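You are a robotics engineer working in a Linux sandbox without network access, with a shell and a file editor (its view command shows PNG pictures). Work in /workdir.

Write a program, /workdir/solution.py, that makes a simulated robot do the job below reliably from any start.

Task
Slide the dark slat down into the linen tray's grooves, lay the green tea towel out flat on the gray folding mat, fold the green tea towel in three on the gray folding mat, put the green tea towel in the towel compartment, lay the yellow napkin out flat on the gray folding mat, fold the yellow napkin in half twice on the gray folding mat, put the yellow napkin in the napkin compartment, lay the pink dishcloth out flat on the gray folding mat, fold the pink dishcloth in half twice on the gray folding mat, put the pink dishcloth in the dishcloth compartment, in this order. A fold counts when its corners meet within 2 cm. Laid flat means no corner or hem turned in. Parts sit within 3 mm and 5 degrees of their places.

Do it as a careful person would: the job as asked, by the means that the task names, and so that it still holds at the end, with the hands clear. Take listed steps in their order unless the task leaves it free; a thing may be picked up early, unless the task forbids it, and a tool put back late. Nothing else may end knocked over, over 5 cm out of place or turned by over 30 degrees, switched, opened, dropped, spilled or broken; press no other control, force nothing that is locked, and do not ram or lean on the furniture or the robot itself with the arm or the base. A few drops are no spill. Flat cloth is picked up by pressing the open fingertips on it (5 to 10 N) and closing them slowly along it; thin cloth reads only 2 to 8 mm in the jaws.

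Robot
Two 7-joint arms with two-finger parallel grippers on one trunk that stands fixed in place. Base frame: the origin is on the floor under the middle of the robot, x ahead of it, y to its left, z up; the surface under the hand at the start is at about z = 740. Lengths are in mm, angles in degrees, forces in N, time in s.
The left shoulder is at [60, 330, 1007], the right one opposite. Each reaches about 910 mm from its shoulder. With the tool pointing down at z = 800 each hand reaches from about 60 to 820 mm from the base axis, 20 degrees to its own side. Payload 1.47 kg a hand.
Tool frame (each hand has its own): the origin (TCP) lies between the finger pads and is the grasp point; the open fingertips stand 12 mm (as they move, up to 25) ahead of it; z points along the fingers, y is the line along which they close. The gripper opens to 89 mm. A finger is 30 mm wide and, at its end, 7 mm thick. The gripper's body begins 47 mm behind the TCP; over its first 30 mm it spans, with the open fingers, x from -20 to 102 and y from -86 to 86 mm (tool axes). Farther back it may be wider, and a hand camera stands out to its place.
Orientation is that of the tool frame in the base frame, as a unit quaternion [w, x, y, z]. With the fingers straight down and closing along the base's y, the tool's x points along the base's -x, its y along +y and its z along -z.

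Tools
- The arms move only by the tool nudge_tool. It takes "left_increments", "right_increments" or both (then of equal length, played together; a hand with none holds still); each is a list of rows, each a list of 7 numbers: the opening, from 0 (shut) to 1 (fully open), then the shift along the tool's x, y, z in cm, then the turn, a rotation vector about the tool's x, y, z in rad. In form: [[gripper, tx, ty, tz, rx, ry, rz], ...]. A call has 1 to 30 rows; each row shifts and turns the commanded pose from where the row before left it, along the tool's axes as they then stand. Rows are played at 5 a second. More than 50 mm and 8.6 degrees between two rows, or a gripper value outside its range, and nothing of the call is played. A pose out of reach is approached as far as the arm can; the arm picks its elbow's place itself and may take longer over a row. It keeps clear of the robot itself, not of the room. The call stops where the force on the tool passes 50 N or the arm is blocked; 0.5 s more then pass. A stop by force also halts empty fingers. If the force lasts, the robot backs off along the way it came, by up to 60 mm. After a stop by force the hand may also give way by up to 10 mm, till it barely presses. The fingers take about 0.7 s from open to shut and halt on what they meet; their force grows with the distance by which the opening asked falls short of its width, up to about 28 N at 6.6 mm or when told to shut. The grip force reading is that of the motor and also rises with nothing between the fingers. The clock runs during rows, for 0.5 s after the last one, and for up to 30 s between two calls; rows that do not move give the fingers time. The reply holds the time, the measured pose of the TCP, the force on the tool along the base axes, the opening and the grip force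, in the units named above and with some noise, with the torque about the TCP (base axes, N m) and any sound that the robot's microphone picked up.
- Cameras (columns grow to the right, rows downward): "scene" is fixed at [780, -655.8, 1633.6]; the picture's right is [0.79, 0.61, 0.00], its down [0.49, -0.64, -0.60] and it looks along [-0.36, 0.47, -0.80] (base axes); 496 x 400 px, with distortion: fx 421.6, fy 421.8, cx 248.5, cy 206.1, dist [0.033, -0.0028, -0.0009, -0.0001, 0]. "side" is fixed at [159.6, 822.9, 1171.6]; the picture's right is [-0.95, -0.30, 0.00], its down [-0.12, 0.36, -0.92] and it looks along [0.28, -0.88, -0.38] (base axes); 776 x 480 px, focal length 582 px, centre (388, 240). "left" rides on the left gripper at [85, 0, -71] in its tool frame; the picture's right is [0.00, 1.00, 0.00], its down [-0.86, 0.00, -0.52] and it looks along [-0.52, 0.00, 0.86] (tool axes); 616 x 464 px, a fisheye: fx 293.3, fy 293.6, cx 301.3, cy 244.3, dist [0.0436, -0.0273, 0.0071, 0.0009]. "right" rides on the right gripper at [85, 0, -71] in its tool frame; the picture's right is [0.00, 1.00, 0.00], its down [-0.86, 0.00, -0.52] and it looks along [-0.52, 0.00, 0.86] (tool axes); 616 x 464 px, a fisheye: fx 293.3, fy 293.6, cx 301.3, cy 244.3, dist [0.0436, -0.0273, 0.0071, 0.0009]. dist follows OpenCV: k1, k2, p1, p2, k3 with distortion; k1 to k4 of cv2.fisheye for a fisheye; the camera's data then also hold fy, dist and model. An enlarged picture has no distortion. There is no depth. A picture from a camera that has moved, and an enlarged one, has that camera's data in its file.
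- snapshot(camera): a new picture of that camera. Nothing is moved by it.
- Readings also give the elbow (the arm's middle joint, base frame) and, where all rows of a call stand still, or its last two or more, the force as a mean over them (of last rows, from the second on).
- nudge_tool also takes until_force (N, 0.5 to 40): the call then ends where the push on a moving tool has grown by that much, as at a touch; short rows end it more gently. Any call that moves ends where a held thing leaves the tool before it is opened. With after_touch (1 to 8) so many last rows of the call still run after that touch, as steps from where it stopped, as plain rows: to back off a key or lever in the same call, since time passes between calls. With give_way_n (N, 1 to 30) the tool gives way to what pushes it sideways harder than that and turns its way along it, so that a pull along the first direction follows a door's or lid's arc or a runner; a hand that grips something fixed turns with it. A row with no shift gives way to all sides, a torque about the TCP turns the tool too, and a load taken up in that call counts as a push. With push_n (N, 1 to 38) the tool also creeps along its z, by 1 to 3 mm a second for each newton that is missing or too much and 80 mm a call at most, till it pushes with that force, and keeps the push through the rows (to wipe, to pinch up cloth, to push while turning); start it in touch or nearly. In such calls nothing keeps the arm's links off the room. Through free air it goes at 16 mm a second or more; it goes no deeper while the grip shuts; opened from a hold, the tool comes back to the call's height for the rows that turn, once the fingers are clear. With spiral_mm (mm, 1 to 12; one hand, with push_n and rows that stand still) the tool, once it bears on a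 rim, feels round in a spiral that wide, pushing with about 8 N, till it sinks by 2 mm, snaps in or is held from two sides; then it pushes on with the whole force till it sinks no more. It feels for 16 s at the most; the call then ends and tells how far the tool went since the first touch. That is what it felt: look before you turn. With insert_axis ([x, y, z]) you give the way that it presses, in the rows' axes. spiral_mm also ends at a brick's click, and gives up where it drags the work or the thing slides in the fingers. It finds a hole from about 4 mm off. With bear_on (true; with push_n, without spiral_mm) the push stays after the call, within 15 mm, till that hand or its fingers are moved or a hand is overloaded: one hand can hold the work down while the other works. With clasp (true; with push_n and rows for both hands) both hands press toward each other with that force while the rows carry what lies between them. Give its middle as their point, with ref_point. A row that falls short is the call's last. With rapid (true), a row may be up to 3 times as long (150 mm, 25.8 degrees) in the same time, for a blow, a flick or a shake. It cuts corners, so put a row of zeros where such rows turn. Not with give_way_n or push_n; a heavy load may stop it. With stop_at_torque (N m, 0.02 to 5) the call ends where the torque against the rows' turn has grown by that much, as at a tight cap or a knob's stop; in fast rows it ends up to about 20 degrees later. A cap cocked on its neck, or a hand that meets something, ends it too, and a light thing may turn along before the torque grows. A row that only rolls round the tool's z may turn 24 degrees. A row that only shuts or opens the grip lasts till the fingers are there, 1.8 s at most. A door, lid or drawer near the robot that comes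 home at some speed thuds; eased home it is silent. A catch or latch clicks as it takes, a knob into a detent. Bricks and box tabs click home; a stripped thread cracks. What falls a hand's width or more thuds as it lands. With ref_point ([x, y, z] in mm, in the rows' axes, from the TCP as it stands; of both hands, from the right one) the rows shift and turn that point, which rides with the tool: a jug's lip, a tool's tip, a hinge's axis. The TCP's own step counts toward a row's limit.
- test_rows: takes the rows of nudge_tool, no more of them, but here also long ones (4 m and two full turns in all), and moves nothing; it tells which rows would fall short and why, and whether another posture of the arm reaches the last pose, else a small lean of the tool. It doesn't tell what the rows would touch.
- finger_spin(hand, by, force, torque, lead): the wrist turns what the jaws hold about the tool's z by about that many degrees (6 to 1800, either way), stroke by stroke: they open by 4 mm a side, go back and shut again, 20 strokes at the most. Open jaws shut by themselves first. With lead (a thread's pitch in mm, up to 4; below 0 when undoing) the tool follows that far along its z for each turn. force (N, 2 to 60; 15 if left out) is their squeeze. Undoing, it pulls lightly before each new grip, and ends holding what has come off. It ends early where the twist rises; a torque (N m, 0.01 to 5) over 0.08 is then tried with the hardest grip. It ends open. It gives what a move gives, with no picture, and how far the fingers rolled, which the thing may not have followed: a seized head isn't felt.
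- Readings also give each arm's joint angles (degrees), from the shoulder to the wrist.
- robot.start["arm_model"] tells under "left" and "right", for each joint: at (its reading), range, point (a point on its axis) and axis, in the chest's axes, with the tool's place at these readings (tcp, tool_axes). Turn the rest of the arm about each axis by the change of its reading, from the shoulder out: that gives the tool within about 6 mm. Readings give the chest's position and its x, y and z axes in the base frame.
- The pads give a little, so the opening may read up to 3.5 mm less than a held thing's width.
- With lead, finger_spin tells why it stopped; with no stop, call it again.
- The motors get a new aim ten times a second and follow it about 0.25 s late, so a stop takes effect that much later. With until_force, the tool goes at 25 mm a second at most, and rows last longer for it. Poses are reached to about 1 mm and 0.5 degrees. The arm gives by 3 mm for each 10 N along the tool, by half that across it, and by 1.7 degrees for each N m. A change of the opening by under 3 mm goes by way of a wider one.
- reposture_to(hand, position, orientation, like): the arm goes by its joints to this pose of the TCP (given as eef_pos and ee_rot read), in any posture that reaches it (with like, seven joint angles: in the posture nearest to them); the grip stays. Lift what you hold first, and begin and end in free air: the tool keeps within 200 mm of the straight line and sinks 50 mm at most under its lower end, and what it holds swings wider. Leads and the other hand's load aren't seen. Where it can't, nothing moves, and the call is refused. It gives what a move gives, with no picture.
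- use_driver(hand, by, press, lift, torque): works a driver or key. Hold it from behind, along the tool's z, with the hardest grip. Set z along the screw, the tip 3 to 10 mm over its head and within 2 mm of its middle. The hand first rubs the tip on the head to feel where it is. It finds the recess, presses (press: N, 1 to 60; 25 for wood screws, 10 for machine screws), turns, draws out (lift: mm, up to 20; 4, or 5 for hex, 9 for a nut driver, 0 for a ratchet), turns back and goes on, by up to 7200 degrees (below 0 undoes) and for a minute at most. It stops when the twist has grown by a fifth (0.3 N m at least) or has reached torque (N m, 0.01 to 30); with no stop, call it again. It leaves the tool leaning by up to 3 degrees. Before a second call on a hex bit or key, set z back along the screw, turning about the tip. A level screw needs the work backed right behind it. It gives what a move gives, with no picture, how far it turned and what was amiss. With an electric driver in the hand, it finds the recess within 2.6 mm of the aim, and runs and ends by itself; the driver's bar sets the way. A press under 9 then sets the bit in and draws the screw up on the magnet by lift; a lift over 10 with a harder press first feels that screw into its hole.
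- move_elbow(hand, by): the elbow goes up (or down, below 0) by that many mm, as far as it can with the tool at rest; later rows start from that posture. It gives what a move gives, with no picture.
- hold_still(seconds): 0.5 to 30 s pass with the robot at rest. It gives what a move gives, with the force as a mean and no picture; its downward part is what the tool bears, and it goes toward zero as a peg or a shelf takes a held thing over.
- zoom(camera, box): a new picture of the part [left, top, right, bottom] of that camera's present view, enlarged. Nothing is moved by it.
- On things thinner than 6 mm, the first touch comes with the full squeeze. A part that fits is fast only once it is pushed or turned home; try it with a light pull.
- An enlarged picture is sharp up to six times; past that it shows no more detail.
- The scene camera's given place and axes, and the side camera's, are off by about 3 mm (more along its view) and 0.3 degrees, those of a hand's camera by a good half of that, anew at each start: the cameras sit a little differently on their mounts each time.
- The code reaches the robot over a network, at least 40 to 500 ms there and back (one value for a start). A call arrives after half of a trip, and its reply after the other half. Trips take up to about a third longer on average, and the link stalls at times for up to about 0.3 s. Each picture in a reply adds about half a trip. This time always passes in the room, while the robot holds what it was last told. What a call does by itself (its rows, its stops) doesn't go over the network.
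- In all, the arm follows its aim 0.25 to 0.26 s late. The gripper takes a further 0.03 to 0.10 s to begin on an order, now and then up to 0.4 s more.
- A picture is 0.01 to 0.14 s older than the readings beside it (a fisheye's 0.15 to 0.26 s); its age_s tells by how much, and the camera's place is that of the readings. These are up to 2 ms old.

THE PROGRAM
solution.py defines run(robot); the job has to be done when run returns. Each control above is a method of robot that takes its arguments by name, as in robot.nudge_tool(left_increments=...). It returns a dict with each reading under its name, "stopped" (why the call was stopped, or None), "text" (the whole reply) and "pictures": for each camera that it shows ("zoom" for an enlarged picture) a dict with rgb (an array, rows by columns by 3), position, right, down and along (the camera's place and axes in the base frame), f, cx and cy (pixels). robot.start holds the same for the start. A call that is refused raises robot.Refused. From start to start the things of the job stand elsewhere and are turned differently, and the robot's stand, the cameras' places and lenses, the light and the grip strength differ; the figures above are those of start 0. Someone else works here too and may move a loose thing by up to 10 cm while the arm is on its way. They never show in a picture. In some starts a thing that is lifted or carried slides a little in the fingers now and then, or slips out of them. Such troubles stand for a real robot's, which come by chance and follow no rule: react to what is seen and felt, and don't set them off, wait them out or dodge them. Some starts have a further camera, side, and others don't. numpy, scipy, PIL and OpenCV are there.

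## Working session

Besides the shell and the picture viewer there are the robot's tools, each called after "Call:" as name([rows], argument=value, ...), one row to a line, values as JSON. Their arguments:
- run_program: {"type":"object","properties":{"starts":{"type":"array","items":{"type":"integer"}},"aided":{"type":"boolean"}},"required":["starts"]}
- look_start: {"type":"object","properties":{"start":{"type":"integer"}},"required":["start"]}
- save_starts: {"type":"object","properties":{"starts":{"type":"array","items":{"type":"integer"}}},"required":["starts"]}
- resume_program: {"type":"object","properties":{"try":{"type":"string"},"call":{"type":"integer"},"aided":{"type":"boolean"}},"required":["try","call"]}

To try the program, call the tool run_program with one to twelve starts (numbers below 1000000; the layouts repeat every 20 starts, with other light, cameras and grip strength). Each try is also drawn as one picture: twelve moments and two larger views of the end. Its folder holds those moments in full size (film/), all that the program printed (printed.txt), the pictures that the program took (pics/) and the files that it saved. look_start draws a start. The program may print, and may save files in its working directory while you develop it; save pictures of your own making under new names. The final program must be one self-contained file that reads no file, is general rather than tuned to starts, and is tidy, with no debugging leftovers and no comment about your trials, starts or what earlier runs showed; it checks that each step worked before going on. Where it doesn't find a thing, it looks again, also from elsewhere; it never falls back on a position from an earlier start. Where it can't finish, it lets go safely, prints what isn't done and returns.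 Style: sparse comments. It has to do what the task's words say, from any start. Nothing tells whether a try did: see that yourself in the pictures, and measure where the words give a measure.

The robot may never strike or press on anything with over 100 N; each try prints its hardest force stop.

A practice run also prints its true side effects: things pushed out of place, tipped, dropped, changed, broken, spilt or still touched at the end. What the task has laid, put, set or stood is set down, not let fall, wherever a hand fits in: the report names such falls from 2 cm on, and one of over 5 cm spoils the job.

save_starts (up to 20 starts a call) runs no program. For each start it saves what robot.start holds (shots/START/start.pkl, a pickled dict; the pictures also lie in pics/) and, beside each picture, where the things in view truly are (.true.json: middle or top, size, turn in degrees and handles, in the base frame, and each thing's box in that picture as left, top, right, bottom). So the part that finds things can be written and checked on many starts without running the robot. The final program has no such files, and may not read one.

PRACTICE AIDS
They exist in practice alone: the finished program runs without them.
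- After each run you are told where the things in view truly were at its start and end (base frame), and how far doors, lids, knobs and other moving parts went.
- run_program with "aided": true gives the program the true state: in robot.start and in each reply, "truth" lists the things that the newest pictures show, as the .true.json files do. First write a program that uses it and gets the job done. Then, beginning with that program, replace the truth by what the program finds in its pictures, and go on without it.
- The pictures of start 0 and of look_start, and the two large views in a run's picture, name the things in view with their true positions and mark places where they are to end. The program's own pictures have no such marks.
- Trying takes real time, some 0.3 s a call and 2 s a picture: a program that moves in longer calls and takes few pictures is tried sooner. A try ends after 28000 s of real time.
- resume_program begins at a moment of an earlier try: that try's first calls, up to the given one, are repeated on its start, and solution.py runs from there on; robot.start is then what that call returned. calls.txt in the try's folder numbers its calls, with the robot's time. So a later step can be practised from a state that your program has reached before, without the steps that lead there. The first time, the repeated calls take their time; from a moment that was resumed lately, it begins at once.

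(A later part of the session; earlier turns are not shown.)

```bash
cd /workdir; wc -l dev/p*.py solution.py; cat dev/p8_run.py; cat dev/p7_cloth.py
```

```text
   261 dev/p1_rig.py
   304 dev/p2_see.py
   129 dev/p3_hold.py
   143 dev/p4_bench.py
   344 dev/p5_slat.py
   113 dev/p6_fingers.py
   437 dev/p7_cloth.py
    28 dev/p8_run.py
    29 dev/pairs.py
  1759 solution.py
  3547 total


NAMES = {"green": "green tea towel", "yellow": "yellow napkin", "pink": "pink dishcloth"}
SAVED, VAR, DEV_LIMIT = [], {}, 260  # DEV


def run(robot):
    rng = np.random.default_rng(int(abs(robot.start["left_eef_pos"][0] * 10 + robot.start["pictures"]["left"]["position"][1] * 100)))  # DEV
    pick = lambda *a: a[rng.integers(len(a))]  # DEV
    VAR.update(cloth=pick("yellow", "yellow", "pink"), back=pick(40, 48), inset=pick(2, 7)); log("VAR", VAR)  # DEV
    rig = Rig(robot)
    bench = Bench(rig)
    jobs = [("sliding the slat into the grooves", Slat(bench).install)]
    jobs += [("folding and putting away the " + NAMES[name], lambda name=name: Cloth(bench, name).put_away())
             for name in CLOTHS]
    jobs = {"green": jobs[1:], "yellow": jobs[2:], "pink": jobs[:1:-1]}[VAR["cloth"]]  # DEV
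    try:
        bench.survey()
        while jobs and jobs[0][1]():
            print(round(rig.last["time_s"]), "done", jobs[0][0][-12:])  # DEV
            jobs.pop(0)
    except (Setback, robot.Refused) as e:
        print("Stopped:", e)
    rig.move({h: [p.but(w=max(p.w, 40), up=2), p.but(w=max(p.w, 40), z=max(p.z, 900)), bench.parked(h).but(w=FULL_OPEN)]
              for h, p in rig.aim.items()})
    jobs = jobs[:1]  # DEV
    for what, _ in jobs:
        print("Not done:", what)


class Cloth:
    """One cloth's way from its heap over the mat into its compartment."""
    RIDGE = 56.0  # cloth gathered for a crease
    FLAP, SWEEP = 12.0, 10.0  # cloth left outside a pinch on a hem, and the inward sweep that turns it out
    PLEAT, HEM = 36.0, 15.0  # cloth gathered along a hem, and how far from the hem
    BITE, DRAG = 48.0, 8.0  # cloth gathered across a layered edge, and how far letting go draws it on

    def __init__(self, bench, name):
        self.bench, self.rig, self.mat, self.name = bench, bench.rig, bench.mat, name
        self.fingers = Fingers(bench)
        self.length, self.width = CLOTHS[name]
        self.oblong = self.length > self.width
        self.middle = float(np.clip(self.mat.local([self.mat.xy[0], 0.0])[1], -90, 90))  # where both arms reach alike
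        self.size = CLOTHS[name]  # as measured when it lay flat
        self.place = None  # where to look for it
        self.let_go = None  # where the two hands last let go of it
        self.areas = []  # what it covered before each lay with two hands since it was last trailed
        self.mends = 0  # lays that left it nearly flat
        self.tried = []  # corners that were wiped or rubbed since the last lay

    def put_away(self):
        """Works till the cloth lies folded in its compartment; every step is checked and redone if need be."""
        steps = [self.fold_in_three, self.stow] if self.oblong else [self.halve, self.quarter, self.stow]
        done, setbacks = None, 0
        for _ in range(60):
            try:
                shape = self.look()
                done = next((n for n in ((0,) if done is None else (done + 1, done, 0))
                             if (self.is_stowed(shape) if n == len(steps) else self.is_folded(shape, n))), None)
                log("STATE", self.name, done, round(self.rig.last["time_s"]))  # DEV
                if done == len(steps):
                    self.save("STOWED")  # DEV
                    return True
                if self.rig.last["time_s"] > DEV_LIMIT: break  # DEV
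                if done is not None: self.close_up(shape)  # DEV
                if done == 0:
                    self.size = sorted(shape.quad.lengths.reshape(2, 2).mean(0))[::-1]
                    self.mends, self.areas, self.tried, self.let_go = 0, [], [], None
                (self.flatten if done is None else steps[done])(shape)
                setbacks = 0
            except Setback as e:
                log("SETBACK", e); print(round(self.rig.last["time_s"]), self.name, str(e)[:70])  # DEV
                self.put_down()
                setbacks += 1
                if setbacks == 6:
                    break
        return False

    def look(self):
        bench, rig = self.bench, self.rig
        for attempt in range(4):
            if self.place is None:
                bench.overview(attempt)
                masks = [(plan.cloth_mask(self.name), plan) for plan in bench.plans]
                mask, plan = max(masks, key=lambda m: m[0].sum())
                if not mask.any():
                    continue
                self.place = plan.place(ndimage.center_of_mass(mask))
            hand = "left" if self.place[1] > 60 else "right"
            rig.travel({hand: bench.above(hand, self.place), OTHER[hand]: bench.parked(OTHER[hand])}, rest=1)
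            view = bench.view(hand)
            for h in HANDS:
                rig.tidy_arm(h)
            plan = Plan(view, self.place + [30, 0], (460, 680), MAT_Z + 2)
            mask = plan.cloth_mask(self.name)
            self.shot = plan, hand, view[0]  # DEV
            if not mask.any():
                self.place = None
                continue
            shape = Shape(plan, mask)
            log("LOOK", self.name, "area", shape.area, shape.whole, shape.quad.lengths.round(), "misfit %.1f" % shape.quad.misfit, shape.quad.gaps[:, 0].round(), shape.quad.centre.round(), "yaw %.0f" % wrap(bearing(shape.quad.sides[0]), 90))  # DEV
            if shape.whole and dist(shape.centre, self.place) < 190 or attempt > 1:
                bench.recheck_tray(view)
                return shape
            self.place = shape.centre
        raise Setback("the cloth is not in sight")

    def excess(self, shape, length, width):
        """By how much the outline's four sides are longer than they should be."""
        sides = shape.quad.lengths
        return np.roll(sides, int(sides[0] + sides[2] < sides[1] + sides[3])) - sorted((length, width))[::-1] * 2

    def is_full(self, shape):
        excess = self.excess(shape, self.length, self.width)
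        scale = np.clip(max(excess[::2].mean(), excess[1::2].mean()), -3, 3)
        return excess.min() > scale - 9 and excess.max() < 15 and shape.area > 0.92 * self.length * self.width

    def is_flat(self, shape):
        allowed = 10 + max(self.mends - 2, 0) ** 2 / 2
        return self.is_full(shape) and max(shape.quad.misfit, shape.quad.ears.max()) < allowed

    def off_mat(self, shape):
        return (np.abs(self.mat.local(shape.quad.corners)) - np.array(MAT_SIZE[:2]) / 2).max(0)

    def folded_size(self, folds):
        return (self.size[0] / 3, self.size[1]) if self.oblong else (np.mean(self.size) / 2, np.mean(self.size) / folds)

    def is_folded(self, shape, folds):
        """Layers that miss each other make the outline larger than a true fold's."""
        if not folds:
            return self.is_flat(shape) and self.off_mat(shape).max() < 10
        excess = self.excess(shape, *self.folded_size(folds))
        log("EXCESS", folds, excess.round(1))  # DEV
        return shape.quad.misfit < 13 and excess.min() > -17 and (excess < [12 if folds > 1 else 18, 12] * 2).all()

    def is_stowed(self, shape):
        excess = self.excess(shape, *self.folded_size(2))
        log("EXCESS stow", excess.round(1))  # DEV
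        return shape.quad.misfit < 14 and excess.min() > -19 and excess.max() < 17 \
            and self.bench.compartment(self.name).covers(shape.line, 4).all()

    def put_down(self):
        """Lays on the mat whatever still hangs from a hand, and frees the hands."""
        rig = self.rig
        self.let_go = None
        holding = [h for h in HANDS if rig.aim[h].w < 1 and rig.width(h) > 0.6 and rig.aim[h].z > RIM_Z + 15]
        try:
            if holding:
                return self.trail_from(max(holding, key=lambda h: rig.aim[h].x))
        except Setback:
            for h in holding:
                rig.move({h: rig.aim[h].but(xy=self.mat.xy, z=MAT_Z + 60)} if rig.width(h) > 0.6 else {h: rig.aim[h]})
        self.bench.withdraw()

    # Laying flat

    def flatten(self, shape):
        self.place = self.mat.xy
        share, ear, corner = shape.area / (self.length * self.width), *max(zip(shape.quad.ears, shape.quad.corners.tolist()))
        tries = sum(dist(corner, before) < 60 for before in self.tried)
        if self.is_full(shape) and 10 <= ear < 38 and tries < 3:
            self.tried.append(corner)
            return self.turn_out(shape, np.array(corner), ear, tries != 1)
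        self.mends += share > 0.88
        stuck = len(self.areas) > 1 and share < min(1.05 * max(self.areas[-2:]), 0.8) \
            and self.areas[-1] < 1.05 * self.areas[-2]
        pair = None
        if not stuck and self.mat.covers(shape.centre, 20):
            pair = self.best_pair(shape, [*self.pair_options(shape, share), *self.side_options(shape, share)])
        self.let_go, self.tried, self.areas = None, [], self.areas + [share] if pair else []
        self.lay_by_pair(*pair) if pair else self.drag(shape)

    def turn_out(self, shape, corner, ear, on_top):
        """Wipes a corner outward if its tip lies on top; a tip that lies under it unrolls when rubbed in and out."""
        inward = heading(self.mat.yaw + 45 + 90 * math.floor((bearing(shape.centre - corner) - self.mat.yaw) / 90))
        reach = min(2 * ear + 22, 84) if on_top else ((shape.line - corner) @ inward).min() - 7
        way = bearing(-inward if on_top else perp(inward))
        hold = easiest([Hold({hand: corner + inward * reach}, way) for hand in HANDS], [])
        self.save("%s %.0f" % ("wipe" if on_top else "rub", ear), hold.spots.values())  # DEV
        (hand, grip), = hold.grips(0 if on_top else 6).items()
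        if on_top:
            self.fingers.wipe(hand, grip, -inward, reach)
        else:
            self.fingers.rub(hand, grip, [inward * (2 * ear + 8), -inward * 2])

    def finger_room(self, shape, pose):
        """How far the open fingers stay from everything but this cloth."""
        ridge = heading(pose.yaw)
        prints = np.array([pose.xy + ridge * a + perp(ridge) * b * (pose.w / 2 + 8)
                           for a in (-15, 0, 15) for b in (-1, 0, 1)])
        if self.bench.tray.covers(pose.xy):
            return 10.0 if any(box.covers(prints, -7).all() for box in self.bench.compartments()) else -50.0
        return min(shape.plan.sample(shape.room, prints).min(), 5 - self.bench.overlap(pose))

    def drag(self, shape):
        """Picks the cloth up by its best corner and trails it onto the mat."""
        spots = [(0.25 + t.squareness, t.at + t.inward * (18 + self.FLAP), -t.inward) for t in shape.tips]
        for i in range(0, len(shape.line), 40):
            out = -perp(unit(shape.line[(i + 12) % len(shape.line)] - shape.line[i - 12]))
            spots.append((0.0, shape.line[i] - out * 28, out))
        options = []
        for (worth, spot, out), hand in itertools.product(spots, HANDS):
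            hold = Hold({hand: spot}, bearing(out))
            strain = hold.suit([])
            if strain < math.inf and self.mat.local(spot)[0] > -155:
                crowded = max(8 - self.finger_room(shape, hold.grips(36)[hand]), 0)
                options.append((worth - strain / 100 - crowded / 8 + SIDE[hand] * (spot[1] - self.mat.xy[1]) / 2000, hold))
        if not options:
            raise Setback("the cloth is out of reach")
        hold = max(options, key=lambda option: option[0])[1]
        self.save("drag", hold.spots.values())  # DEV
        self.fingers.pinch(hold.grips(36))
        self.rig.go(hold.poses(hold.centre, MAT_Z + 0.6 * math.hypot(self.length, self.width), hold.way))
        self.trail(hold)

    def trail_from(self, hand):
        """Lets go with the other hand and trails the cloth with this one."""
        rig, other = self.rig, OTHER[hand]
        rig.go({other: rig.aim[other].but(w=40, up=3)}, rest=2)
        rig.travel({other: self.bench.parked(other, 190).but(up=70)})
        hold = Hold({hand: rig.aim[hand].xy}, self.mat.yaw - 90 * SIDE[hand])
        hold.base[hand] = rig.aim[hand].yaw - hold.line
        self.trail(hold)

    def trail(self, hold):
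        hand = hold.hands[0]
        way, hang = self.mat.yaw - 90 * SIDE[hand], math.hypot(self.length, self.width) - 30
        end = self.mat.xy + heading(way) * min(hang / 2 - 15, 205)
        start = end - heading(way) * (hang + (10 if self.oblong else 50))
        hold.steer(start, end, way)
        self.place = self.mat.xy
        self.rig.travel({OTHER[hand]: self.bench.parked(OTHER[hand], 150)})
        self.lay(hold, self.entry(hold, start, way, hang), end, way)
        self.fingers.smooth_open({hand: heading(way)}, 44)

    def spot_at(self, tip, toward):
        """Where and along which bearing to pinch a tip whose hem should run that way."""
        k = int(np.argmax(np.dot(tip.edges, toward)))
        edge = tip.edges[k]
        if tip.squareness > 0.3 and edge @ toward > 0.85:
            return tip.at + edge * (self.PLEAT / 2 + self.FLAP) + perp(edge) * (1 - 2 * k) * self.HEM, bearing(edge)
        return tip.at + unit(tip.inward + 0.5 * toward) * (24 + self.FLAP), bearing(toward)

    def held_before(self, spots):
        return self.let_go is not None and all(np.linalg.norm(self.let_go - s, axis=1).min() < 55 for s in spots)

    def pair_options(self, shape, share):
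        """Pairs of pinches: worth, spots, bearings to close along and, if they seem to span a hem, its outer side."""
        diagonal = math.hypot(self.length, self.width)
        for a, b in itertools.permutations(shape.tips, 2):
            chord, span = unit(b.at - a.at), dist(a.at, b.at)
            spots, along = zip(self.spot_at(a, chord), self.spot_at(b, -chord))
            again = self.held_before(spots)
            k, short = int(np.argmax(np.dot(a.edges, chord))), 1 - span / self.length
            skew = wrap(bearing(a.edges[k]) - bearing(chord))
            fit = math.exp(-(short / (0.2 if short > 0 else 0.09)) ** 2 - (skew / 24) ** 2)
            mate = b.squareness * (np.dot(b.edges, -chord).max() > 0.85)
            out, worth = perp(chord) * (2 * k - 1), a.squareness * fit * (1.4 + 0.8 * mate) * (0.25 if again else 1)
            if self.oblong and worth > 0.2 and share < 0.8:
                worth *= np.clip(0.35 + 3.5 * shape.weave(a.at, b.at, -out), 0.3, 1.3)
            yield worth, spots, along, bearing(out)
            if span > 0.68 * diagonal and not again:
                # Off the diagonal, so that a square's other two corners do not come to lie on each other.
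                k = int(np.argmax(a.runs))
                aside = 0 if self.oblong or a.squareness < 0.3 else min(a.runs[k] - 10, 75)
                if aside > 35:
                    spots = a.at + a.edges[k] * aside + perp(a.edges[k]) * (1 - 2 * k) * 20, spots[1]
                yield 0.2 + 0.35 * span / diagonal + 0.1 * a.squareness + aside / 1000, spots, along, None

    def side_options(self, shape, share):
        """Pairs of pinches at the ends of the long sides of a cloth that is nearly flat."""
        for corner, side, gaps in zip(shape.quad.corners, shape.quad.sides, shape.quad.gaps):
            along, inward = unit(side), perp(unit(side))
            hem = (shape.line[np.abs((shape.line - corner) @ inward - self.HEM) < 8] - corner) @ along
            if share > 0.78 and len(hem) and abs(np.ptp(hem) - self.length + 15) < 35 and np.median(gaps) < 6:
                inset = self.PLEAT / 2 + self.FLAP
                spots = [corner + inward * self.HEM + along * end for end in (hem.min() + inset, hem.max() - inset)]
                worth = (1.1 - min(gaps.max(), 40) / 150) * (0.4 if self.held_before(spots) else 1)
                yield worth, spots, [bearing(along)] * 2, bearing(-inward)

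    def best_pair(self, shape, options):
        best, choice = 0.25, None
        for worth, spots, along, out in sorted(options, key=lambda option: -option[0])[:8]:
            if worth < best or self.mat.local(spots)[:, 0].min() < -150 or dist(*spots) < 145:
                continue
            for hold in Hold.pairs(spots, out or 0.0, along):
                hold = hold if out is not None else Hold(hold.spots, hold.line - 90, dict(zip(HANDS, [hold.line] * 2)))
                way = self.mat.yaw + 90 + hold.flip
                value = worth - hold.suit([(centre, way) for centre in self.course(hold, way, out is not None)]) / 200
                if value > best and min(self.finger_room(shape, p) for p in hold.grips(self.PLEAT).values()) > -12:
                    best, choice = value, (hold, way, out is not None)
        if choice: self.save("%.1f %d %s" % (best, choice[1], "hem" if choice[2] else "diag"), choice[0].spots.values())  # DEV
        return choice

    def course(self, hold, way, hem):
        """Where the held line starts and ends when the cloth is laid across the mat."""
        half, front = MAT_SIZE[0] / 2, self.width / 2 - self.HEM if hem else 85
        x, y = 8 if self.oblong else 3, np.clip(MAT_SIZE[1] / 2 - hold.gap / 2 - 55, 0, 60)
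        if abs(wrap(way - self.mat.yaw)) < 90:
            return self.mat.at(-half - 40, y)[:2], self.mat.at(x + front, y)[:2]
        return self.mat.at(half + 39, y)[:2], self.mat.at(x - front, y)[:2]

    def stretch(self, hold, centre, z, way, limit):
        """Moves the hands apart till the cloth between them is taut."""
        taut = self.rig.move(hold.poses(centre, z, way, gap=max(limit, hold.gap + 20)), step=6, until_force=2.5)
        hold.gap = dist(self.rig.aim["left"].xy, self.rig.aim["right"].xy) - 3
        log("STRETCH", round(hold.gap), bool(taut), self.rig.width("left"), self.rig.width("right"))  # DEV
        self.fingers.check(HANDS)

    def lay_by_pair(self, hold, way, hem):
        """Lifts the cloth by two points, stretches it and draws it across the mat."""
        rig, grips = self.rig, hold.grips(self.PLEAT)
        roomy = hold.gap > 168 + 22 * abs(heading(hold.line)[0])
        self.fingers.pinch(grips, pushes={h: hold.inward(h, p) for h, p in grips.items()} if roomy else None)
        hold.gap = dist(rig.aim["left"].xy, rig.aim["right"].xy) - 4
        z, centre = MAT_Z + self.width, self.mat.at(-6, np.clip(self.mat.local(hold.centre)[1], 0, 60))[:2]
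        rig.go(track(hold.poses(hold.centre, MAT_Z + 70, hold.way), hold.poses(centre, z, way)))
        self.fingers.check(HANDS)
        self.stretch(hold, centre, z, way, math.hypot(self.length, self.width) - 60)
        if hold.gap > self.length - 2 * self.FLAP - 36:
            hem, way, hold.flip = False, self.mat.yaw, -90
        start, end = self.course(hold, way, hem)
        ahead, hang = heading(way), self.width - 25
        at = lambda centre, height, **how: hold.poses(centre, MAT_Z + height, way, **how)
        if ahead @ self.mat.axes[:2, 0] > 0:
            entry = at(start, hang + 25, lean=-25 * ahead), at(start, hang - 35, lean=-25 * ahead)
        else:
            entry = at(start, hang + 60), at(start + ahead * 15, hang - 10)
        self.lay(hold, entry, end, way, self.SWEEP)
        self.let_go = np.array([rig.aim[h].xy for h in HANDS])
        self.spread(hold, 1 + 2 * self.SWEEP / (self.PLEAT + 6))

    def spread(self, hold, stroke=1.0, layers=1):
        """Lets go of a hem with both hands, wiping it outward."""
        self.fingers.smooth_open({h: -stroke * hold.inward(h, self.rig.aim[h]) for h in HANDS}, self.PLEAT + 6, layers)

    def entry(self, hold, start, way, hang):
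        """Two stages that bring the low end of hanging cloth down on the mat, trailing."""
        return (hold.poses(start, MAT_Z + hang + 22, way),
                hold.poses(start + heading(way) * min(70, hang / 2), MAT_Z + hang - min(30, hang / 6), way))

    def lay(self, hold, entry, end, way, sweep=0.0):
        """Draws hanging cloth down onto the mat, its low end first; a last sweep inward turns the corners out."""
        self.rig.go(entry[0], rest=1)
        self.fingers.check(hold.hands)
        low = lambda height, gap: {h: p.but(up=sag(p))
                                   for h, p in hold.poses(end, MAT_Z + height, way, gap, level=True).items()}
        last = [low(9 + sweep, None), low(5, hold.gap - 2 * sweep)] if sweep else [low(7, None)]
        self.rig.go(track(entry[1], hold.poses(end - heading(way) * 35, MAT_Z + 30 + sweep, way), *last),
                    step=[35, 40, 20, 7])

    # Folding and stowing

    def crease_hold(self, shape, way, share, goals):
        """Two pinches on the line across the cloth that lies that share of it from its back."""
        c = shape.quad.facing(way)
        a, b = c[3] + (c[0] - c[3]) * share, c[2] + (c[1] - c[2]) * share
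        along = unit(b - a)
        self.save("crease", [a, b])  # DEV
        return easiest(Hold.pairs([a + along * 20, b - along * 20], bearing(-perp(along))), goals)

    def fold_in_three(self, shape):
        """Carries the line a third from the back to the front edge; the cloth falls into three layers."""
        way = self.mat.yaw + 90
        c = shape.quad.facing(way)
        front, third = (c[0] + c[1]) / 2, (dist(c[0], c[3]) + dist(c[1], c[2])) / 6
        hold = self.crease_hold(shape, way, 0.339, [(front, way)])
        ahead, ridge = heading(hold.way), 44.0
        rise = third - ridge / 2
        crease = hold.centre + ahead * third
        at = lambda centre, height: hold.poses(centre, MAT_Z + height, hold.way)
        self.fingers.pinch(hold.grips(ridge))
        self.rig.go(track(at(hold.centre + ahead * 25, 60), at(crease - ahead * 20, rise + 12),
                          at(crease + ahead * 10, rise + 12)), rest=1)
        self.fingers.check(HANDS)
        self.rig.go(track(at(crease + ahead * rise * 0.5, rise * 0.8), at(crease + ahead * rise * 0.85, rise * 0.4),
                          at(front - ahead * (ridge / 2 + 4), 8)), step=25, rest=1)
        self.fingers.tip_over(HANDS, hold.way, 3)

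    def halve(self, shape):
        """Lifts the cloth by its middle line, so that the halves hang together, and lays it down again."""
        way, hang = self.mat.yaw + 90, (self.length - self.RIDGE) / 2
        end = self.mat.at(3, self.middle + 8)[:2] + heading(way) * (hang - self.length / 4)
        start = end - heading(way) * (hang + 60)
        hold = self.crease_hold(shape, self.mat.yaw, 0.5, [(start, way), (end, way)])
        at = lambda back, height, lean: hold.poses(end - heading(way) * back, MAT_Z + height, way, lean=-lean * heading(way))
        self.fingers.pinch(hold.grips(self.RIDGE))
        self.rig.go(hold.poses(hold.centre, MAT_Z + self.length / 2 + 10, hold.way))
        entry = self.entry(hold, start, way, hang)
        self.rig.go(entry[0], rest=1)
        self.fingers.check(HANDS)
        self.rig.go(track(entry[1], at(35, 28, 20), at(0, 9, 30)), step=[35, 40, 15], rest=1)
        self.fingers.tip_over(HANDS, way, 2)

    def take_edge(self, shape, side, hands, layers, goal):
        """Shoves an edge into a ridge, which catches every layer; gives the hold and the length that is left."""
        aside = 44 * (len(hands) - 1)
        edge, out, length = shape.edge(side, aside + 16)
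        opening = self.BITE + float(np.clip(self.mat.room(edge, out) - 7, -8, 5))
        spots = [edge - out * (self.BITE - opening / 2) + perp(out) * k * aside for k in (1, -1)]
        hold = easiest(Hold.pairs(spots, bearing(out)) if aside else [Hold({hands[0]: spots[0]}, bearing(out))], [goal])
        self.save("edge %.0f" % self.mat.room(edge, out), hold.spots.values())  # DEV
        self.fingers.pinch(hold.grips(opening, 2.0 + layers), layers, {h: -out for h in hands}, 6.5 if aside else 9)
        hold.centre = edge - out * self.BITE
        return hold, length - self.BITE

    def quarter(self, shape):
        """Carries the strip's near end onto its far end and wipes the pinched ridge out toward the new crease."""
        c = shape.quad.facing(self.mat.yaw)
        far, back = (c[0] + c[1]) / 2, bearing(perp(c[1] - c[0]))
        hold, _ = self.take_edge(shape, self.mat.yaw + 180, HANDS, 2, (far, back))
        pull = unit(hold.centre - far) * max(self.bench.overlap(Pose(*far, MAT_Z, back + 90)) + 3, 0)
        start, end = hold.centre + pull, far + pull + heading(back) * VAR["inset"]
        arc = [hold.poses(start + (end - start) * (1 - math.cos(t * math.pi)) / 2,
                          MAT_Z + 9 + 4 * t + 0.42 * dist(start, end) * math.sin(t * math.pi),
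                          hold.way + t * wrap(back - hold.way), level=True) for t in np.linspace(0, 1, 9)]
        self.rig.go(track(*arc[:5]), step=25, rest=1)  # DEV
        self.film("top", new=True)  # DEV
        self.rig.go(track(*arc[5:]), step=25, rest=1)
        self.film("end")  # DEV
        self.fingers.check(HANDS)
        self.fingers.smooth_open({h: heading(back) for h in HANDS}, VAR["back"], 5)

    def stow(self, shape):
        """Takes the folded cloth by an edge and draws it over the rim into its compartment."""
        box = self.bench.compartment(self.name)
        hand = "left" if box.xy[1] > 60 else "right"
        if self.oblong:
            way, wall, layers, lean = box.yaw + 90, box.size[1] / 2, 3, 35
        else:
            way, wall, layers, lean = box.yaw, box.size[0] / 2, 4, 22
        hold, hang = self.take_edge(shape, self.mat.yaw + 180, [hand], layers, (box.xy, way))
        ahead, top = heading(way), RIM_Z + hang + 25
        at = lambda along, z, lean=0.0: hold.poses(box.xy + ahead * along, z, way, lean=lean * ahead)
        start, end = -wall - WALL - 8, (hang - self.BITE - self.DRAG) / 2
        peeled = hold.centre - heading(hold.way) * (0.75 * hang - self.BITE / 2)
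        self.rig.go(track(hold.poses(peeled, MAT_Z + 0.8 * hang + 20, hold.way), hold.poses(peeled, top, hold.way),
                          at(start, top)), rest=1)
        self.fingers.check(hold.hands)
        self.place = box.xy
        self.rig.go(track(at(start, top - 48), at(start + 0.65 * hang, RIM_Z + 0.6 * hang - 10),
                          at(end - 30, RIM_Z + 14, lean / 2), at(end, TRAY_FLOOR + 12, lean)), step=25, rest=1)
        self.fingers.roll_out([hand], way, 26, 12)

    def save(self, text, spots=()):  # DEV
        plan = self.shot[0]; im = np.clip(plan.rgb, 0, 255).astype(np.uint8)[:, :, ::-1].copy()  # DEV
        for q in spots: cv2.circle(im, tuple(int(v) for v in plan.cell(q)[::-1]), 7, (0, 0, 255), 2)  # DEV
        cv2.putText(im, "%d %s" % (len(SAVED), text), (5, 50), 0, 1.4, (255, 0, 0), 3)  # DEV
        cv2.imwrite("top%02d.jpg" % len(SAVED), im); log("SAVE", len(SAVED), text); SAVED.append(text)  # DEV
        if text == "STOWED": self.close_up(None)  # DEV

    def close_up(self, shape):  # DEV
        if shape is not None and shape.area > 0.6 * self.length * self.width: return  # DEV
        at = self.place if shape is None else shape.centre; u, v = project(self.shot[2], [*at, 745]); r = 125 if self.oblong or shape is not None and shape.area > 0.35 * self.length * self.width else 85  # DEV
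        z = self.rig.robot.zoom(camera=self.shot[1], box=[int(max(u - r, 0)), int(max(v - r, 0)), int(u + r), int(v + r)])["pictures"]["zoom"]  # DEV
        cv2.imwrite("near%02d_%s.jpg" % (len(SAVED), "end" if shape is None else "fold"), z["rgb"][:, :, ::-1])  # DEV

    def film(self, text, new=False):  # DEV
        if new: self.frames = []  # DEV
        col = []  # DEV
        for h in HANDS:  # DEV
            z = self.rig.robot.zoom(camera=h, box=[121, 120, 481, 390])["pictures"]["zoom"]["rgb"][:, :, ::-1]  # DEV
            z = cv2.resize(np.clip(z * (170 / np.percentile(z.max(2), 85)), 0, 255).astype(np.uint8), (400, 300), interpolation=cv2.INTER_AREA)  # DEV
            cv2.putText(z, "%s %s w%.1f" % (h[0], text, self.rig.width(h)), (4, 16), 0, 0.55, (0, 255, 255), 1); col.append(z)  # DEV
        self.frames.append(np.vstack(col)); cv2.imwrite("film%02d.jpg" % len(SAVED), np.hstack(self.frames))  # DEV
```

Call:
run_program(starts=[2,8,17,3,39,15,13,19,11,12,14,45])

```text
start 2: the program ran to its end; ended at 265 s after 137 calls; force stops 0; side effects: none; picture: runs/040_start2/film.png
truly, at the start (base frame, mm): dark slat middle [499.0, -445.0, 773.0], turned -2.0 degrees; green tea towel middle [374.0, -418.0, 758.0]; gray folding mat top [401.0, -70.0, 743.0], turned -90.0 degrees; towel compartment top [652.0, -314.0, 746.0], turned -90.0 degrees; yellow napkin middle [387.0, 293.0, 759.0]; napkin compartment top [652.0, -53.0, 746.0], turned -90.0 degrees; pink dishcloth middle [540.0, 346.0, 756.0]; dishcloth compartment top [652.0, 131.0, 746.0], turned -90.0 degrees; linen tray middle [652.0, -130.0, 761.0], turned -90.0 degrees; slat stand middle [499.0, -445.0, 751.0], turned -2.0 degrees
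truly, at the end (base frame, mm): dark slat middle [499.0, -445.0, 773.0], turned -2.0 degrees; green tea towel middle [374.0, -418.0, 758.0]; gray folding mat top [401.0, -70.0, 743.0], turned -90.0 degrees; towel compartment top [652.0, -314.0, 746.0], turned -90.0 degrees; yellow napkin middle [412.0, -3.0, 745.0]; napkin compartment top [652.0, -53.0, 746.0], turned -90.0 degrees; pink dishcloth middle [541.0, 347.0, 756.0]; dishcloth compartment top [652.0, 131.0, 746.0], turned -90.0 degrees; slat stand middle [499.0, -445.0, 751.0], turned -2.0 degrees; linen tray middle [652.0, -130.0, 761.0], turned -90.0 degrees
Not done: folding and putting away the yellow napkin

start 8: the program ran to its end; ended at 265 s after 134 calls; force stops 0; side effects: none; picture: runs/040_start8/film.png
truly, at the start (base frame, mm): dark slat middle [491.0, -445.0, 773.0], turned -8.0 degrees; green tea towel middle [374.0, -418.0, 758.0]; gray folding mat top [401.0, -70.0, 743.0], turned -90.0 degrees; towel compartment top [652.0, -314.0, 746.0], turned -90.0 degrees; yellow napkin middle [387.0, 293.0, 759.0]; napkin compartment top [652.0, -53.0, 746.0], turned -90.0 degrees; pink dishcloth middle [540.0, 346.0, 756.0]; dishcloth compartment top [652.0, 131.0, 746.0], turned -90.0 degrees; linen tray middle [652.0, -130.0, 761.0], turned -90.0 degrees; slat stand middle [491.0, -445.0, 751.0], turned -8.0 degrees
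truly, at the end (base frame, mm): dark slat middle [491.0, -445.0, 773.0], turned -8.0 degrees; green tea towel middle [374.0, -418.0, 758.0]; gray folding mat top [401.0, -70.0, 743.0], turned -90.0 degrees; towel compartment top [652.0, -314.0, 746.0], turned -90.0 degrees; yellow napkin middle [405.0, 2.0, 746.0]; napkin compartment top [652.0, -53.0, 746.0], turned -90.0 degrees; pink dishcloth middle [541.0, 347.0, 756.0]; dishcloth compartment top [652.0, 131.0, 746.0], turned -90.0 degrees; slat stand middle [491.0, -445.0, 751.0], turned -8.0 degrees; linen tray middle [652.0, -130.0, 761.0], turned -90.0 degrees
167 yellow the fingers closed on nothing
Not done: folding and putting away the yellow napkin

start 17: the program ran to its end; ended at 283 s after 142 calls; force stops 0; side effects: none; picture: runs/040_start17/film.png
truly, at the start (base frame, mm): dark slat middle [499.0, -447.0, 773.0], turned 1.0 degrees; green tea towel middle [374.0, -418.0, 758.0]; gray folding mat top [401.0, -70.0, 743.0], turned -90.0 degrees; towel compartment top [652.0, -314.0, 746.0], turned -90.0 degrees; yellow napkin middle [387.0, 293.0, 759.0]; napkin compartment top [652.0, -53.0, 746.0], turned -90.0 degrees; pink dishcloth middle [540.0, 346.0, 756.0]; dishcloth compartment top [652.0, 131.0, 746.0], turned -90.0 degrees; linen tray middle [652.0, -130.0, 761.0], turned -90.0 degrees; slat stand middle [499.0, -447.0, 751.0], turned 1.0 degrees
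truly, at the end (base frame, mm): dark slat middle [499.0, -447.0, 773.0], turned 1.0 degrees; green tea towel middle [374.0, -418.0, 758.0]; gray folding mat top [401.0, -70.0, 743.0], turned -90.0 degrees; towel compartment top [652.0, -314.0, 746.0], turned -90.0 degrees; yellow napkin middle [426.0, -37.0, 747.0]; napkin compartment top [652.0, -53.0, 746.0], turned -90.0 degrees; pink dishcloth middle [541.0, 347.0, 756.0]; dishcloth compartment top [652.0, 131.0, 746.0], turned -90.0 degrees; slat stand middle [499.0, -447.0, 751.0], turned 1.0 degrees; linen tray middle [652.0, -130.0, 761.0], turned -90.0 degrees
Not done: folding and putting away the yellow napkin

start 3: the program ran to its end; ended at 280 s after 134 calls; force stops 0; side effects: none; picture: runs/040_start3/film.png
truly, at the start (base frame, mm): dark slat middle [469.0, -459.0, 773.0], turned 10.0 degrees; green tea towel middle [374.0, -418.0, 758.0]; gray folding mat top [401.0, -70.0, 743.0], turned -90.0 degrees; towel compartment top [652.0, -314.0, 746.0], turned -90.0 degrees; yellow napkin middle [387.0, 293.0, 759.0]; napkin compartment top [652.0, -53.0, 746.0], turned -90.0 degrees; pink dishcloth middle [540.0, 346.0, 756.0]; dishcloth compartment top [652.0, 131.0, 746.0], turned -90.0 degrees; linen tray middle [652.0, -130.0, 761.0], turned -90.0 degrees
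truly, at the end (base frame, mm): dark slat middle [469.0, -459.0, 773.0], turned 10.0 degrees; green tea towel middle [374.0, -418.0, 758.0]; gray folding mat top [401.0, -70.0, 743.0], turned -90.0 degrees; towel compartment top [652.0, -314.0, 746.0], turned -90.0 degrees; yellow napkin middle [403.0, -12.0, 745.0]; napkin compartment top [652.0, -53.0, 746.0], turned -90.0 degrees; pink dishcloth middle [541.0, 347.0, 755.0]; dishcloth compartment top [652.0, 131.0, 746.0], turned -90.0 degrees; slat stand middle [469.0, -459.0, 751.0], turned 10.0 degrees; linen tray middle [652.0, -130.0, 761.0], turned -90.0 degrees
Not done: folding and putting away the yellow napkin

start 39: the program ran to its end; ended at 275 s after 140 calls; force stops 0; side effects: none; picture: runs/040_start39/film.png
truly, at the start (base frame, mm): dark slat middle [493.0, -455.0, 773.0], turned 24.0 degrees; green tea towel middle [374.0, -418.0, 758.0]; gray folding mat top [401.0, -70.0, 743.0], turned -90.0 degrees; towel compartment top [652.0, -314.0, 746.0], turned -90.0 degrees; yellow napkin middle [387.0, 293.0, 759.0]; napkin compartment top [652.0, -53.0, 746.0], turned -90.0 degrees; pink dishcloth middle [540.0, 346.0, 756.0]; dishcloth compartment top [652.0, 131.0, 746.0], turned -90.0 degrees; linen tray middle [652.0, -130.0, 761.0], turned -90.0 degrees; slat stand middle [493.0, -455.0, 751.0], turned 24.0 degrees
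truly, at the end (base frame, mm): dark slat middle [493.0, -455.0, 773.0], turned 24.0 degrees; green tea towel middle [374.0, -418.0, 758.0]; gray folding mat top [401.0, -70.0, 743.0], turned -90.0 degrees; towel compartment top [652.0, -314.0, 746.0], turned -90.0 degrees; yellow napkin middle [410.0, -29.0, 745.0]; napkin compartment top [652.0, -53.0, 746.0], turned -90.0 degrees; pink dishcloth middle [541.0, 347.0, 756.0]; dishcloth compartment top [652.0, 131.0, 746.0], turned -90.0 degrees; slat stand middle [493.0, -455.0, 751.0], turned 24.0 degrees; linen tray middle [652.0, -130.0, 761.0], turned -90.0 degrees
Not done: folding and putting away the yellow napkin

start 15: the program ran to its end; ended at 288 s after 129 calls; force stops 0; side effects: none; picture: runs/040_start15/film.png
truly, at the start (base frame, mm): dark slat middle [489.0, -475.0, 773.0], turned 33.0 degrees; green tea towel middle [374.0, -418.0, 758.0]; gray folding mat top [401.0, -70.0, 743.0], turned -90.0 degrees; towel compartment top [652.0, -314.0, 746.0], turned -90.0 degrees; yellow napkin middle [387.0, 293.0, 759.0]; napkin compartment top [652.0, -53.0, 746.0], turned -90.0 degrees; pink dishcloth middle [540.0, 346.0, 756.0]; dishcloth compartment top [652.0, 131.0, 746.0], turned -90.0 degrees; linen tray middle [652.0, -130.0, 761.0], turned -90.0 degrees; slat stand middle [489.0, -475.0, 751.0], turned 33.0 degrees
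truly, at the end (base frame, mm): dark slat middle [489.0, -475.0, 773.0], turned 33.0 degrees; green tea towel middle [374.0, -418.0, 758.0]; gray folding mat top [401.0, -70.0, 743.0], turned -90.0 degrees; towel compartment top [652.0, -314.0, 746.0], turned -90.0 degrees; yellow napkin middle [401.0, -17.0, 745.0]; napkin compartment top [652.0, -53.0, 746.0], turned -90.0 degrees; pink dishcloth middle [541.0, 346.0, 756.0]; dishcloth compartment top [652.0, 131.0, 746.0], turned -90.0 degrees; slat stand middle [489.0, -475.0, 751.0], turned 33.0 degrees; linen tray middle [652.0, -130.0, 761.0], turned -90.0 degrees
Not done: folding and putting away the yellow napkin

start 13: the program ran to its end; ended at 286 s after 148 calls; force stops 0; side effects: none; picture: runs/040_start13/film.png
truly, at the start (base frame, mm): dark slat middle [498.0, -494.0, 773.0], turned 18.0 degrees; green tea towel middle [374.0, -418.0, 758.0]; gray folding mat top [401.0, -70.0, 743.0], turned -90.0 degrees; towel compartment top [652.0, -314.0, 746.0], turned -90.0 degrees; yellow napkin middle [387.0, 293.0, 759.0]; napkin compartment top [652.0, -53.0, 746.0], turned -90.0 degrees; pink dishcloth middle [540.0, 346.0, 756.0]; dishcloth compartment top [652.0, 131.0, 746.0], turned -90.0 degrees; linen tray middle [652.0, -130.0, 761.0], turned -90.0 degrees; slat stand middle [498.0, -494.0, 751.0], turned 18.0 degrees
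truly, at the end (base frame, mm): dark slat middle [498.0, -494.0, 773.0], turned 18.0 degrees; green tea towel middle [374.0, -418.0, 758.0]; gray folding mat top [401.0, -70.0, 743.0], turned -90.0 degrees; towel compartment top [652.0, -314.0, 746.0], turned -90.0 degrees; yellow napkin middle [456.0, -18.0, 750.0]; napkin compartment top [652.0, -53.0, 746.0], turned -90.0 degrees; pink dishcloth middle [540.0, 346.0, 756.0]; dishcloth compartment top [652.0, 131.0, 746.0], turned -90.0 degrees; slat stand middle [498.0, -494.0, 751.0], turned 18.0 degrees; linen tray middle [652.0, -130.0, 761.0], turned -90.0 degrees
24 yellow stopped in row 18 (left hand): the held thing left the tool; the comma
Not done: folding and putting away the yellow napkin

start 19: the program ran to its end; ended at 272 s after 141 calls; force stops 0; side effects: none; picture: runs/040_start19/film.png
truly, at the start (base frame, mm): dark slat middle [493.0, -455.0, 773.0], turned 24.0 degrees; green tea towel middle [374.0, -418.0, 758.0]; gray folding mat top [401.0, -70.0, 743.0], turned -90.0 degrees; towel compartment top [652.0, -314.0, 746.0], turned -90.0 degrees; yellow napkin middle [387.0, 293.0, 759.0]; napkin compartment top [652.0, -53.0, 746.0], turned -90.0 degrees; pink dishcloth middle [540.0, 346.0, 756.0]; dishcloth compartment top [652.0, 131.0, 746.0], turned -90.0 degrees; slat stand middle [493.0, -455.0, 751.0], turned 24.0 degrees; linen tray middle [652.0, -130.0, 761.0], turned -90.0 degrees
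truly, at the end (base frame, mm): dark slat middle [493.0, -455.0, 773.0], turned 24.0 degrees; green tea towel middle [374.0, -418.0, 758.0]; gray folding mat top [401.0, -70.0, 743.0], turned -90.0 degrees; towel compartment top [652.0, -314.0, 746.0], turned -90.0 degrees; yellow napkin middle [480.0, 1.0, 748.0]; napkin compartment top [652.0, -53.0, 746.0], turned -90.0 degrees; pink dishcloth middle [541.0, 347.0, 755.0]; dishcloth compartment top [652.0, 131.0, 746.0], turned -90.0 degrees; slat stand middle [493.0, -455.0, 751.0], turned 24.0 degrees; linen tray middle [652.0, -130.0, 761.0], turned -90.0 degrees
Not done: folding and putting away the yellow napkin

start 11: the program ran to its end; ended at 274 s after 115 calls; force stops 1, the hardest at 50 N; side effects: none; picture: runs/040_start11/film.png
truly, at the start (base frame, mm): dark slat middle [491.0, -431.0, 773.0], turned -7.0 degrees; green tea towel middle [374.0, -418.0, 758.0]; gray folding mat top [401.0, -70.0, 743.0], turned -90.0 degrees; towel compartment top [652.0, -314.0, 746.0], turned -90.0 degrees; yellow napkin middle [387.0, 293.0, 759.0]; napkin compartment top [652.0, -53.0, 746.0], turned -90.0 degrees; pink dishcloth middle [540.0, 346.0, 756.0]; dishcloth compartment top [652.0, 131.0, 746.0], turned -90.0 degrees; linen tray middle [652.0, -130.0, 761.0], turned -90.0 degrees; slat stand middle [491.0, -431.0, 751.0], turned -7.0 degrees
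truly, at the end (base frame, mm): dark slat middle [491.0, -431.0, 773.0], turned -7.0 degrees; green tea towel middle [374.0, -418.0, 758.0]; gray folding mat top [401.0, -70.0, 743.0], turned -90.0 degrees; towel compartment top [652.0, -314.0, 746.0], turned -90.0 degrees; yellow napkin middle [387.0, 293.0, 759.0]; napkin compartment top [652.0, -53.0, 746.0], turned -90.0 degrees; pink dishcloth middle [361.0, -10.0, 748.0]; dishcloth compartment top [652.0, 131.0, 746.0], turned -90.0 degrees; slat stand middle [491.0, -431.0, 751.0], turned -7.0 degrees; linen tray middle [652.0, -130.0, 761.0], turned -90.0 degrees
256 pink stopped in row 3 (right hand): the force on the tool passed its limit 
Not done: folding and putting away the pink dishcloth

start 12: the program ran to its end; ended at 279 s after 147 calls; force stops 0; side effects: none; picture: runs/040_start12/film.png
truly, at the start (base frame, mm): dark slat middle [479.0, -466.0, 773.0], turned -20.0 degrees; green tea towel middle [374.0, -418.0, 758.0]; gray folding mat top [401.0, -70.0, 743.0], turned -90.0 degrees; towel compartment top [652.0, -314.0, 746.0], turned -90.0 degrees; yellow napkin middle [387.0, 293.0, 759.0]; napkin compartment top [652.0, -53.0, 746.0], turned -90.0 degrees; pink dishcloth middle [541.0, 346.0, 756.0]; dishcloth compartment top [652.0, 131.0, 746.0], turned -90.0 degrees; linen tray middle [652.0, -130.0, 761.0], turned -90.0 degrees; slat stand middle [479.0, -466.0, 751.0], turned -20.0 degrees
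truly, at the end (base frame, mm): dark slat middle [479.0, -466.0, 773.0], turned -20.0 degrees; green tea towel middle [374.0, -418.0, 758.0]; gray folding mat top [401.0, -70.0, 743.0], turned -90.0 degrees; towel compartment top [652.0, -314.0, 746.0], turned -90.0 degrees; yellow napkin middle [387.0, 293.0, 759.0]; napkin compartment top [652.0, -53.0, 746.0], turned -90.0 degrees; pink dishcloth middle [472.0, 6.0, 750.0]; dishcloth compartment top [652.0, 131.0, 746.0], turned -90.0 degrees; slat stand middle [479.0, -466.0, 751.0], turned -20.0 degrees; linen tray middle [652.0, -130.0, 761.0], turned -90.0 degrees
Not done: folding and putting away the pink dishcloth

start 14: the program ran to its end; ended at 285 s after 146 calls; force stops 0; side effects: none; picture: runs/040_start14/film.png
truly, at the start (base frame, mm): dark slat middle [489.0, -424.0, 773.0], turned 16.0 degrees; green tea towel middle [374.0, -418.0, 758.0]; gray folding mat top [401.0, -70.0, 743.0], turned -90.0 degrees; towel compartment top [652.0, -314.0, 746.0], turned -90.0 degrees; yellow napkin middle [387.0, 293.0, 759.0]; napkin compartment top [652.0, -53.0, 746.0], turned -90.0 degrees; pink dishcloth middle [540.0, 346.0, 756.0]; dishcloth compartment top [652.0, 131.0, 746.0], turned -90.0 degrees; slat stand middle [489.0, -424.0, 751.0], turned 16.0 degrees; linen tray middle [652.0, -130.0, 761.0], turned -90.0 degrees
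truly, at the end (base frame, mm): dark slat middle [489.0, -424.0, 773.0], turned 16.0 degrees; green tea towel middle [374.0, -418.0, 758.0]; gray folding mat top [401.0, -70.0, 743.0], turned -90.0 degrees; towel compartment top [652.0, -314.0, 746.0], turned -90.0 degrees; yellow napkin middle [387.0, 293.0, 759.0]; napkin compartment top [652.0, -53.0, 746.0], turned -90.0 degrees; pink dishcloth middle [435.0, -39.0, 749.0]; dishcloth compartment top [652.0, 131.0, 746.0], turned -90.0 degrees; slat stand middle [489.0, -424.0, 751.0], turned 16.0 degrees; linen tray middle [652.0, -130.0, 761.0], turned -90.0 degrees
Not done: folding and putting away the pink dishcloth

start 45: the program ran to its end; ended at 273 s after 132 calls; force stops 0; side effects: none; picture: runs/040_start45/film.png
truly, at the start (base frame, mm): dark slat middle [477.0, -496.0, 773.0], turned -18.0 degrees; green tea towel middle [374.0, -418.0, 758.0]; gray folding mat top [401.0, -70.0, 743.0], turned -90.0 degrees; towel compartment top [652.0, -314.0, 746.0], turned -90.0 degrees; yellow napkin middle [387.0, 293.0, 759.0]; napkin compartment top [652.0, -53.0, 746.0], turned -90.0 degrees; pink dishcloth middle [540.0, 346.0, 756.0]; dishcloth compartment top [652.0, 131.0, 746.0], turned -90.0 degrees; linen tray middle [652.0, -130.0, 761.0], turned -90.0 degrees; slat stand middle [477.0, -496.0, 751.0], turned -18.0 degrees
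truly, at the end (base frame, mm): dark slat middle [477.0, -496.0, 773.0], turned -18.0 degrees; green tea towel middle [374.0, -418.0, 758.0]; gray folding mat top [401.0, -70.0, 743.0], turned -90.0 degrees; towel compartment top [652.0, -314.0, 746.0], turned -90.0 degrees; yellow napkin middle [387.0, 293.0, 759.0]; napkin compartment top [652.0, -53.0, 746.0], turned -90.0 degrees; pink dishcloth middle [466.0, 12.0, 750.0]; dishcloth compartment top [652.0, 131.0, 746.0], turned -90.0 degrees; slat stand middle [477.0, -496.0, 751.0], turned -18.0 degrees; linen tray middle [652.0, -130.0, 761.0], turned -90.0 degrees
Not done: folding and putting away the pink dishcloth
```

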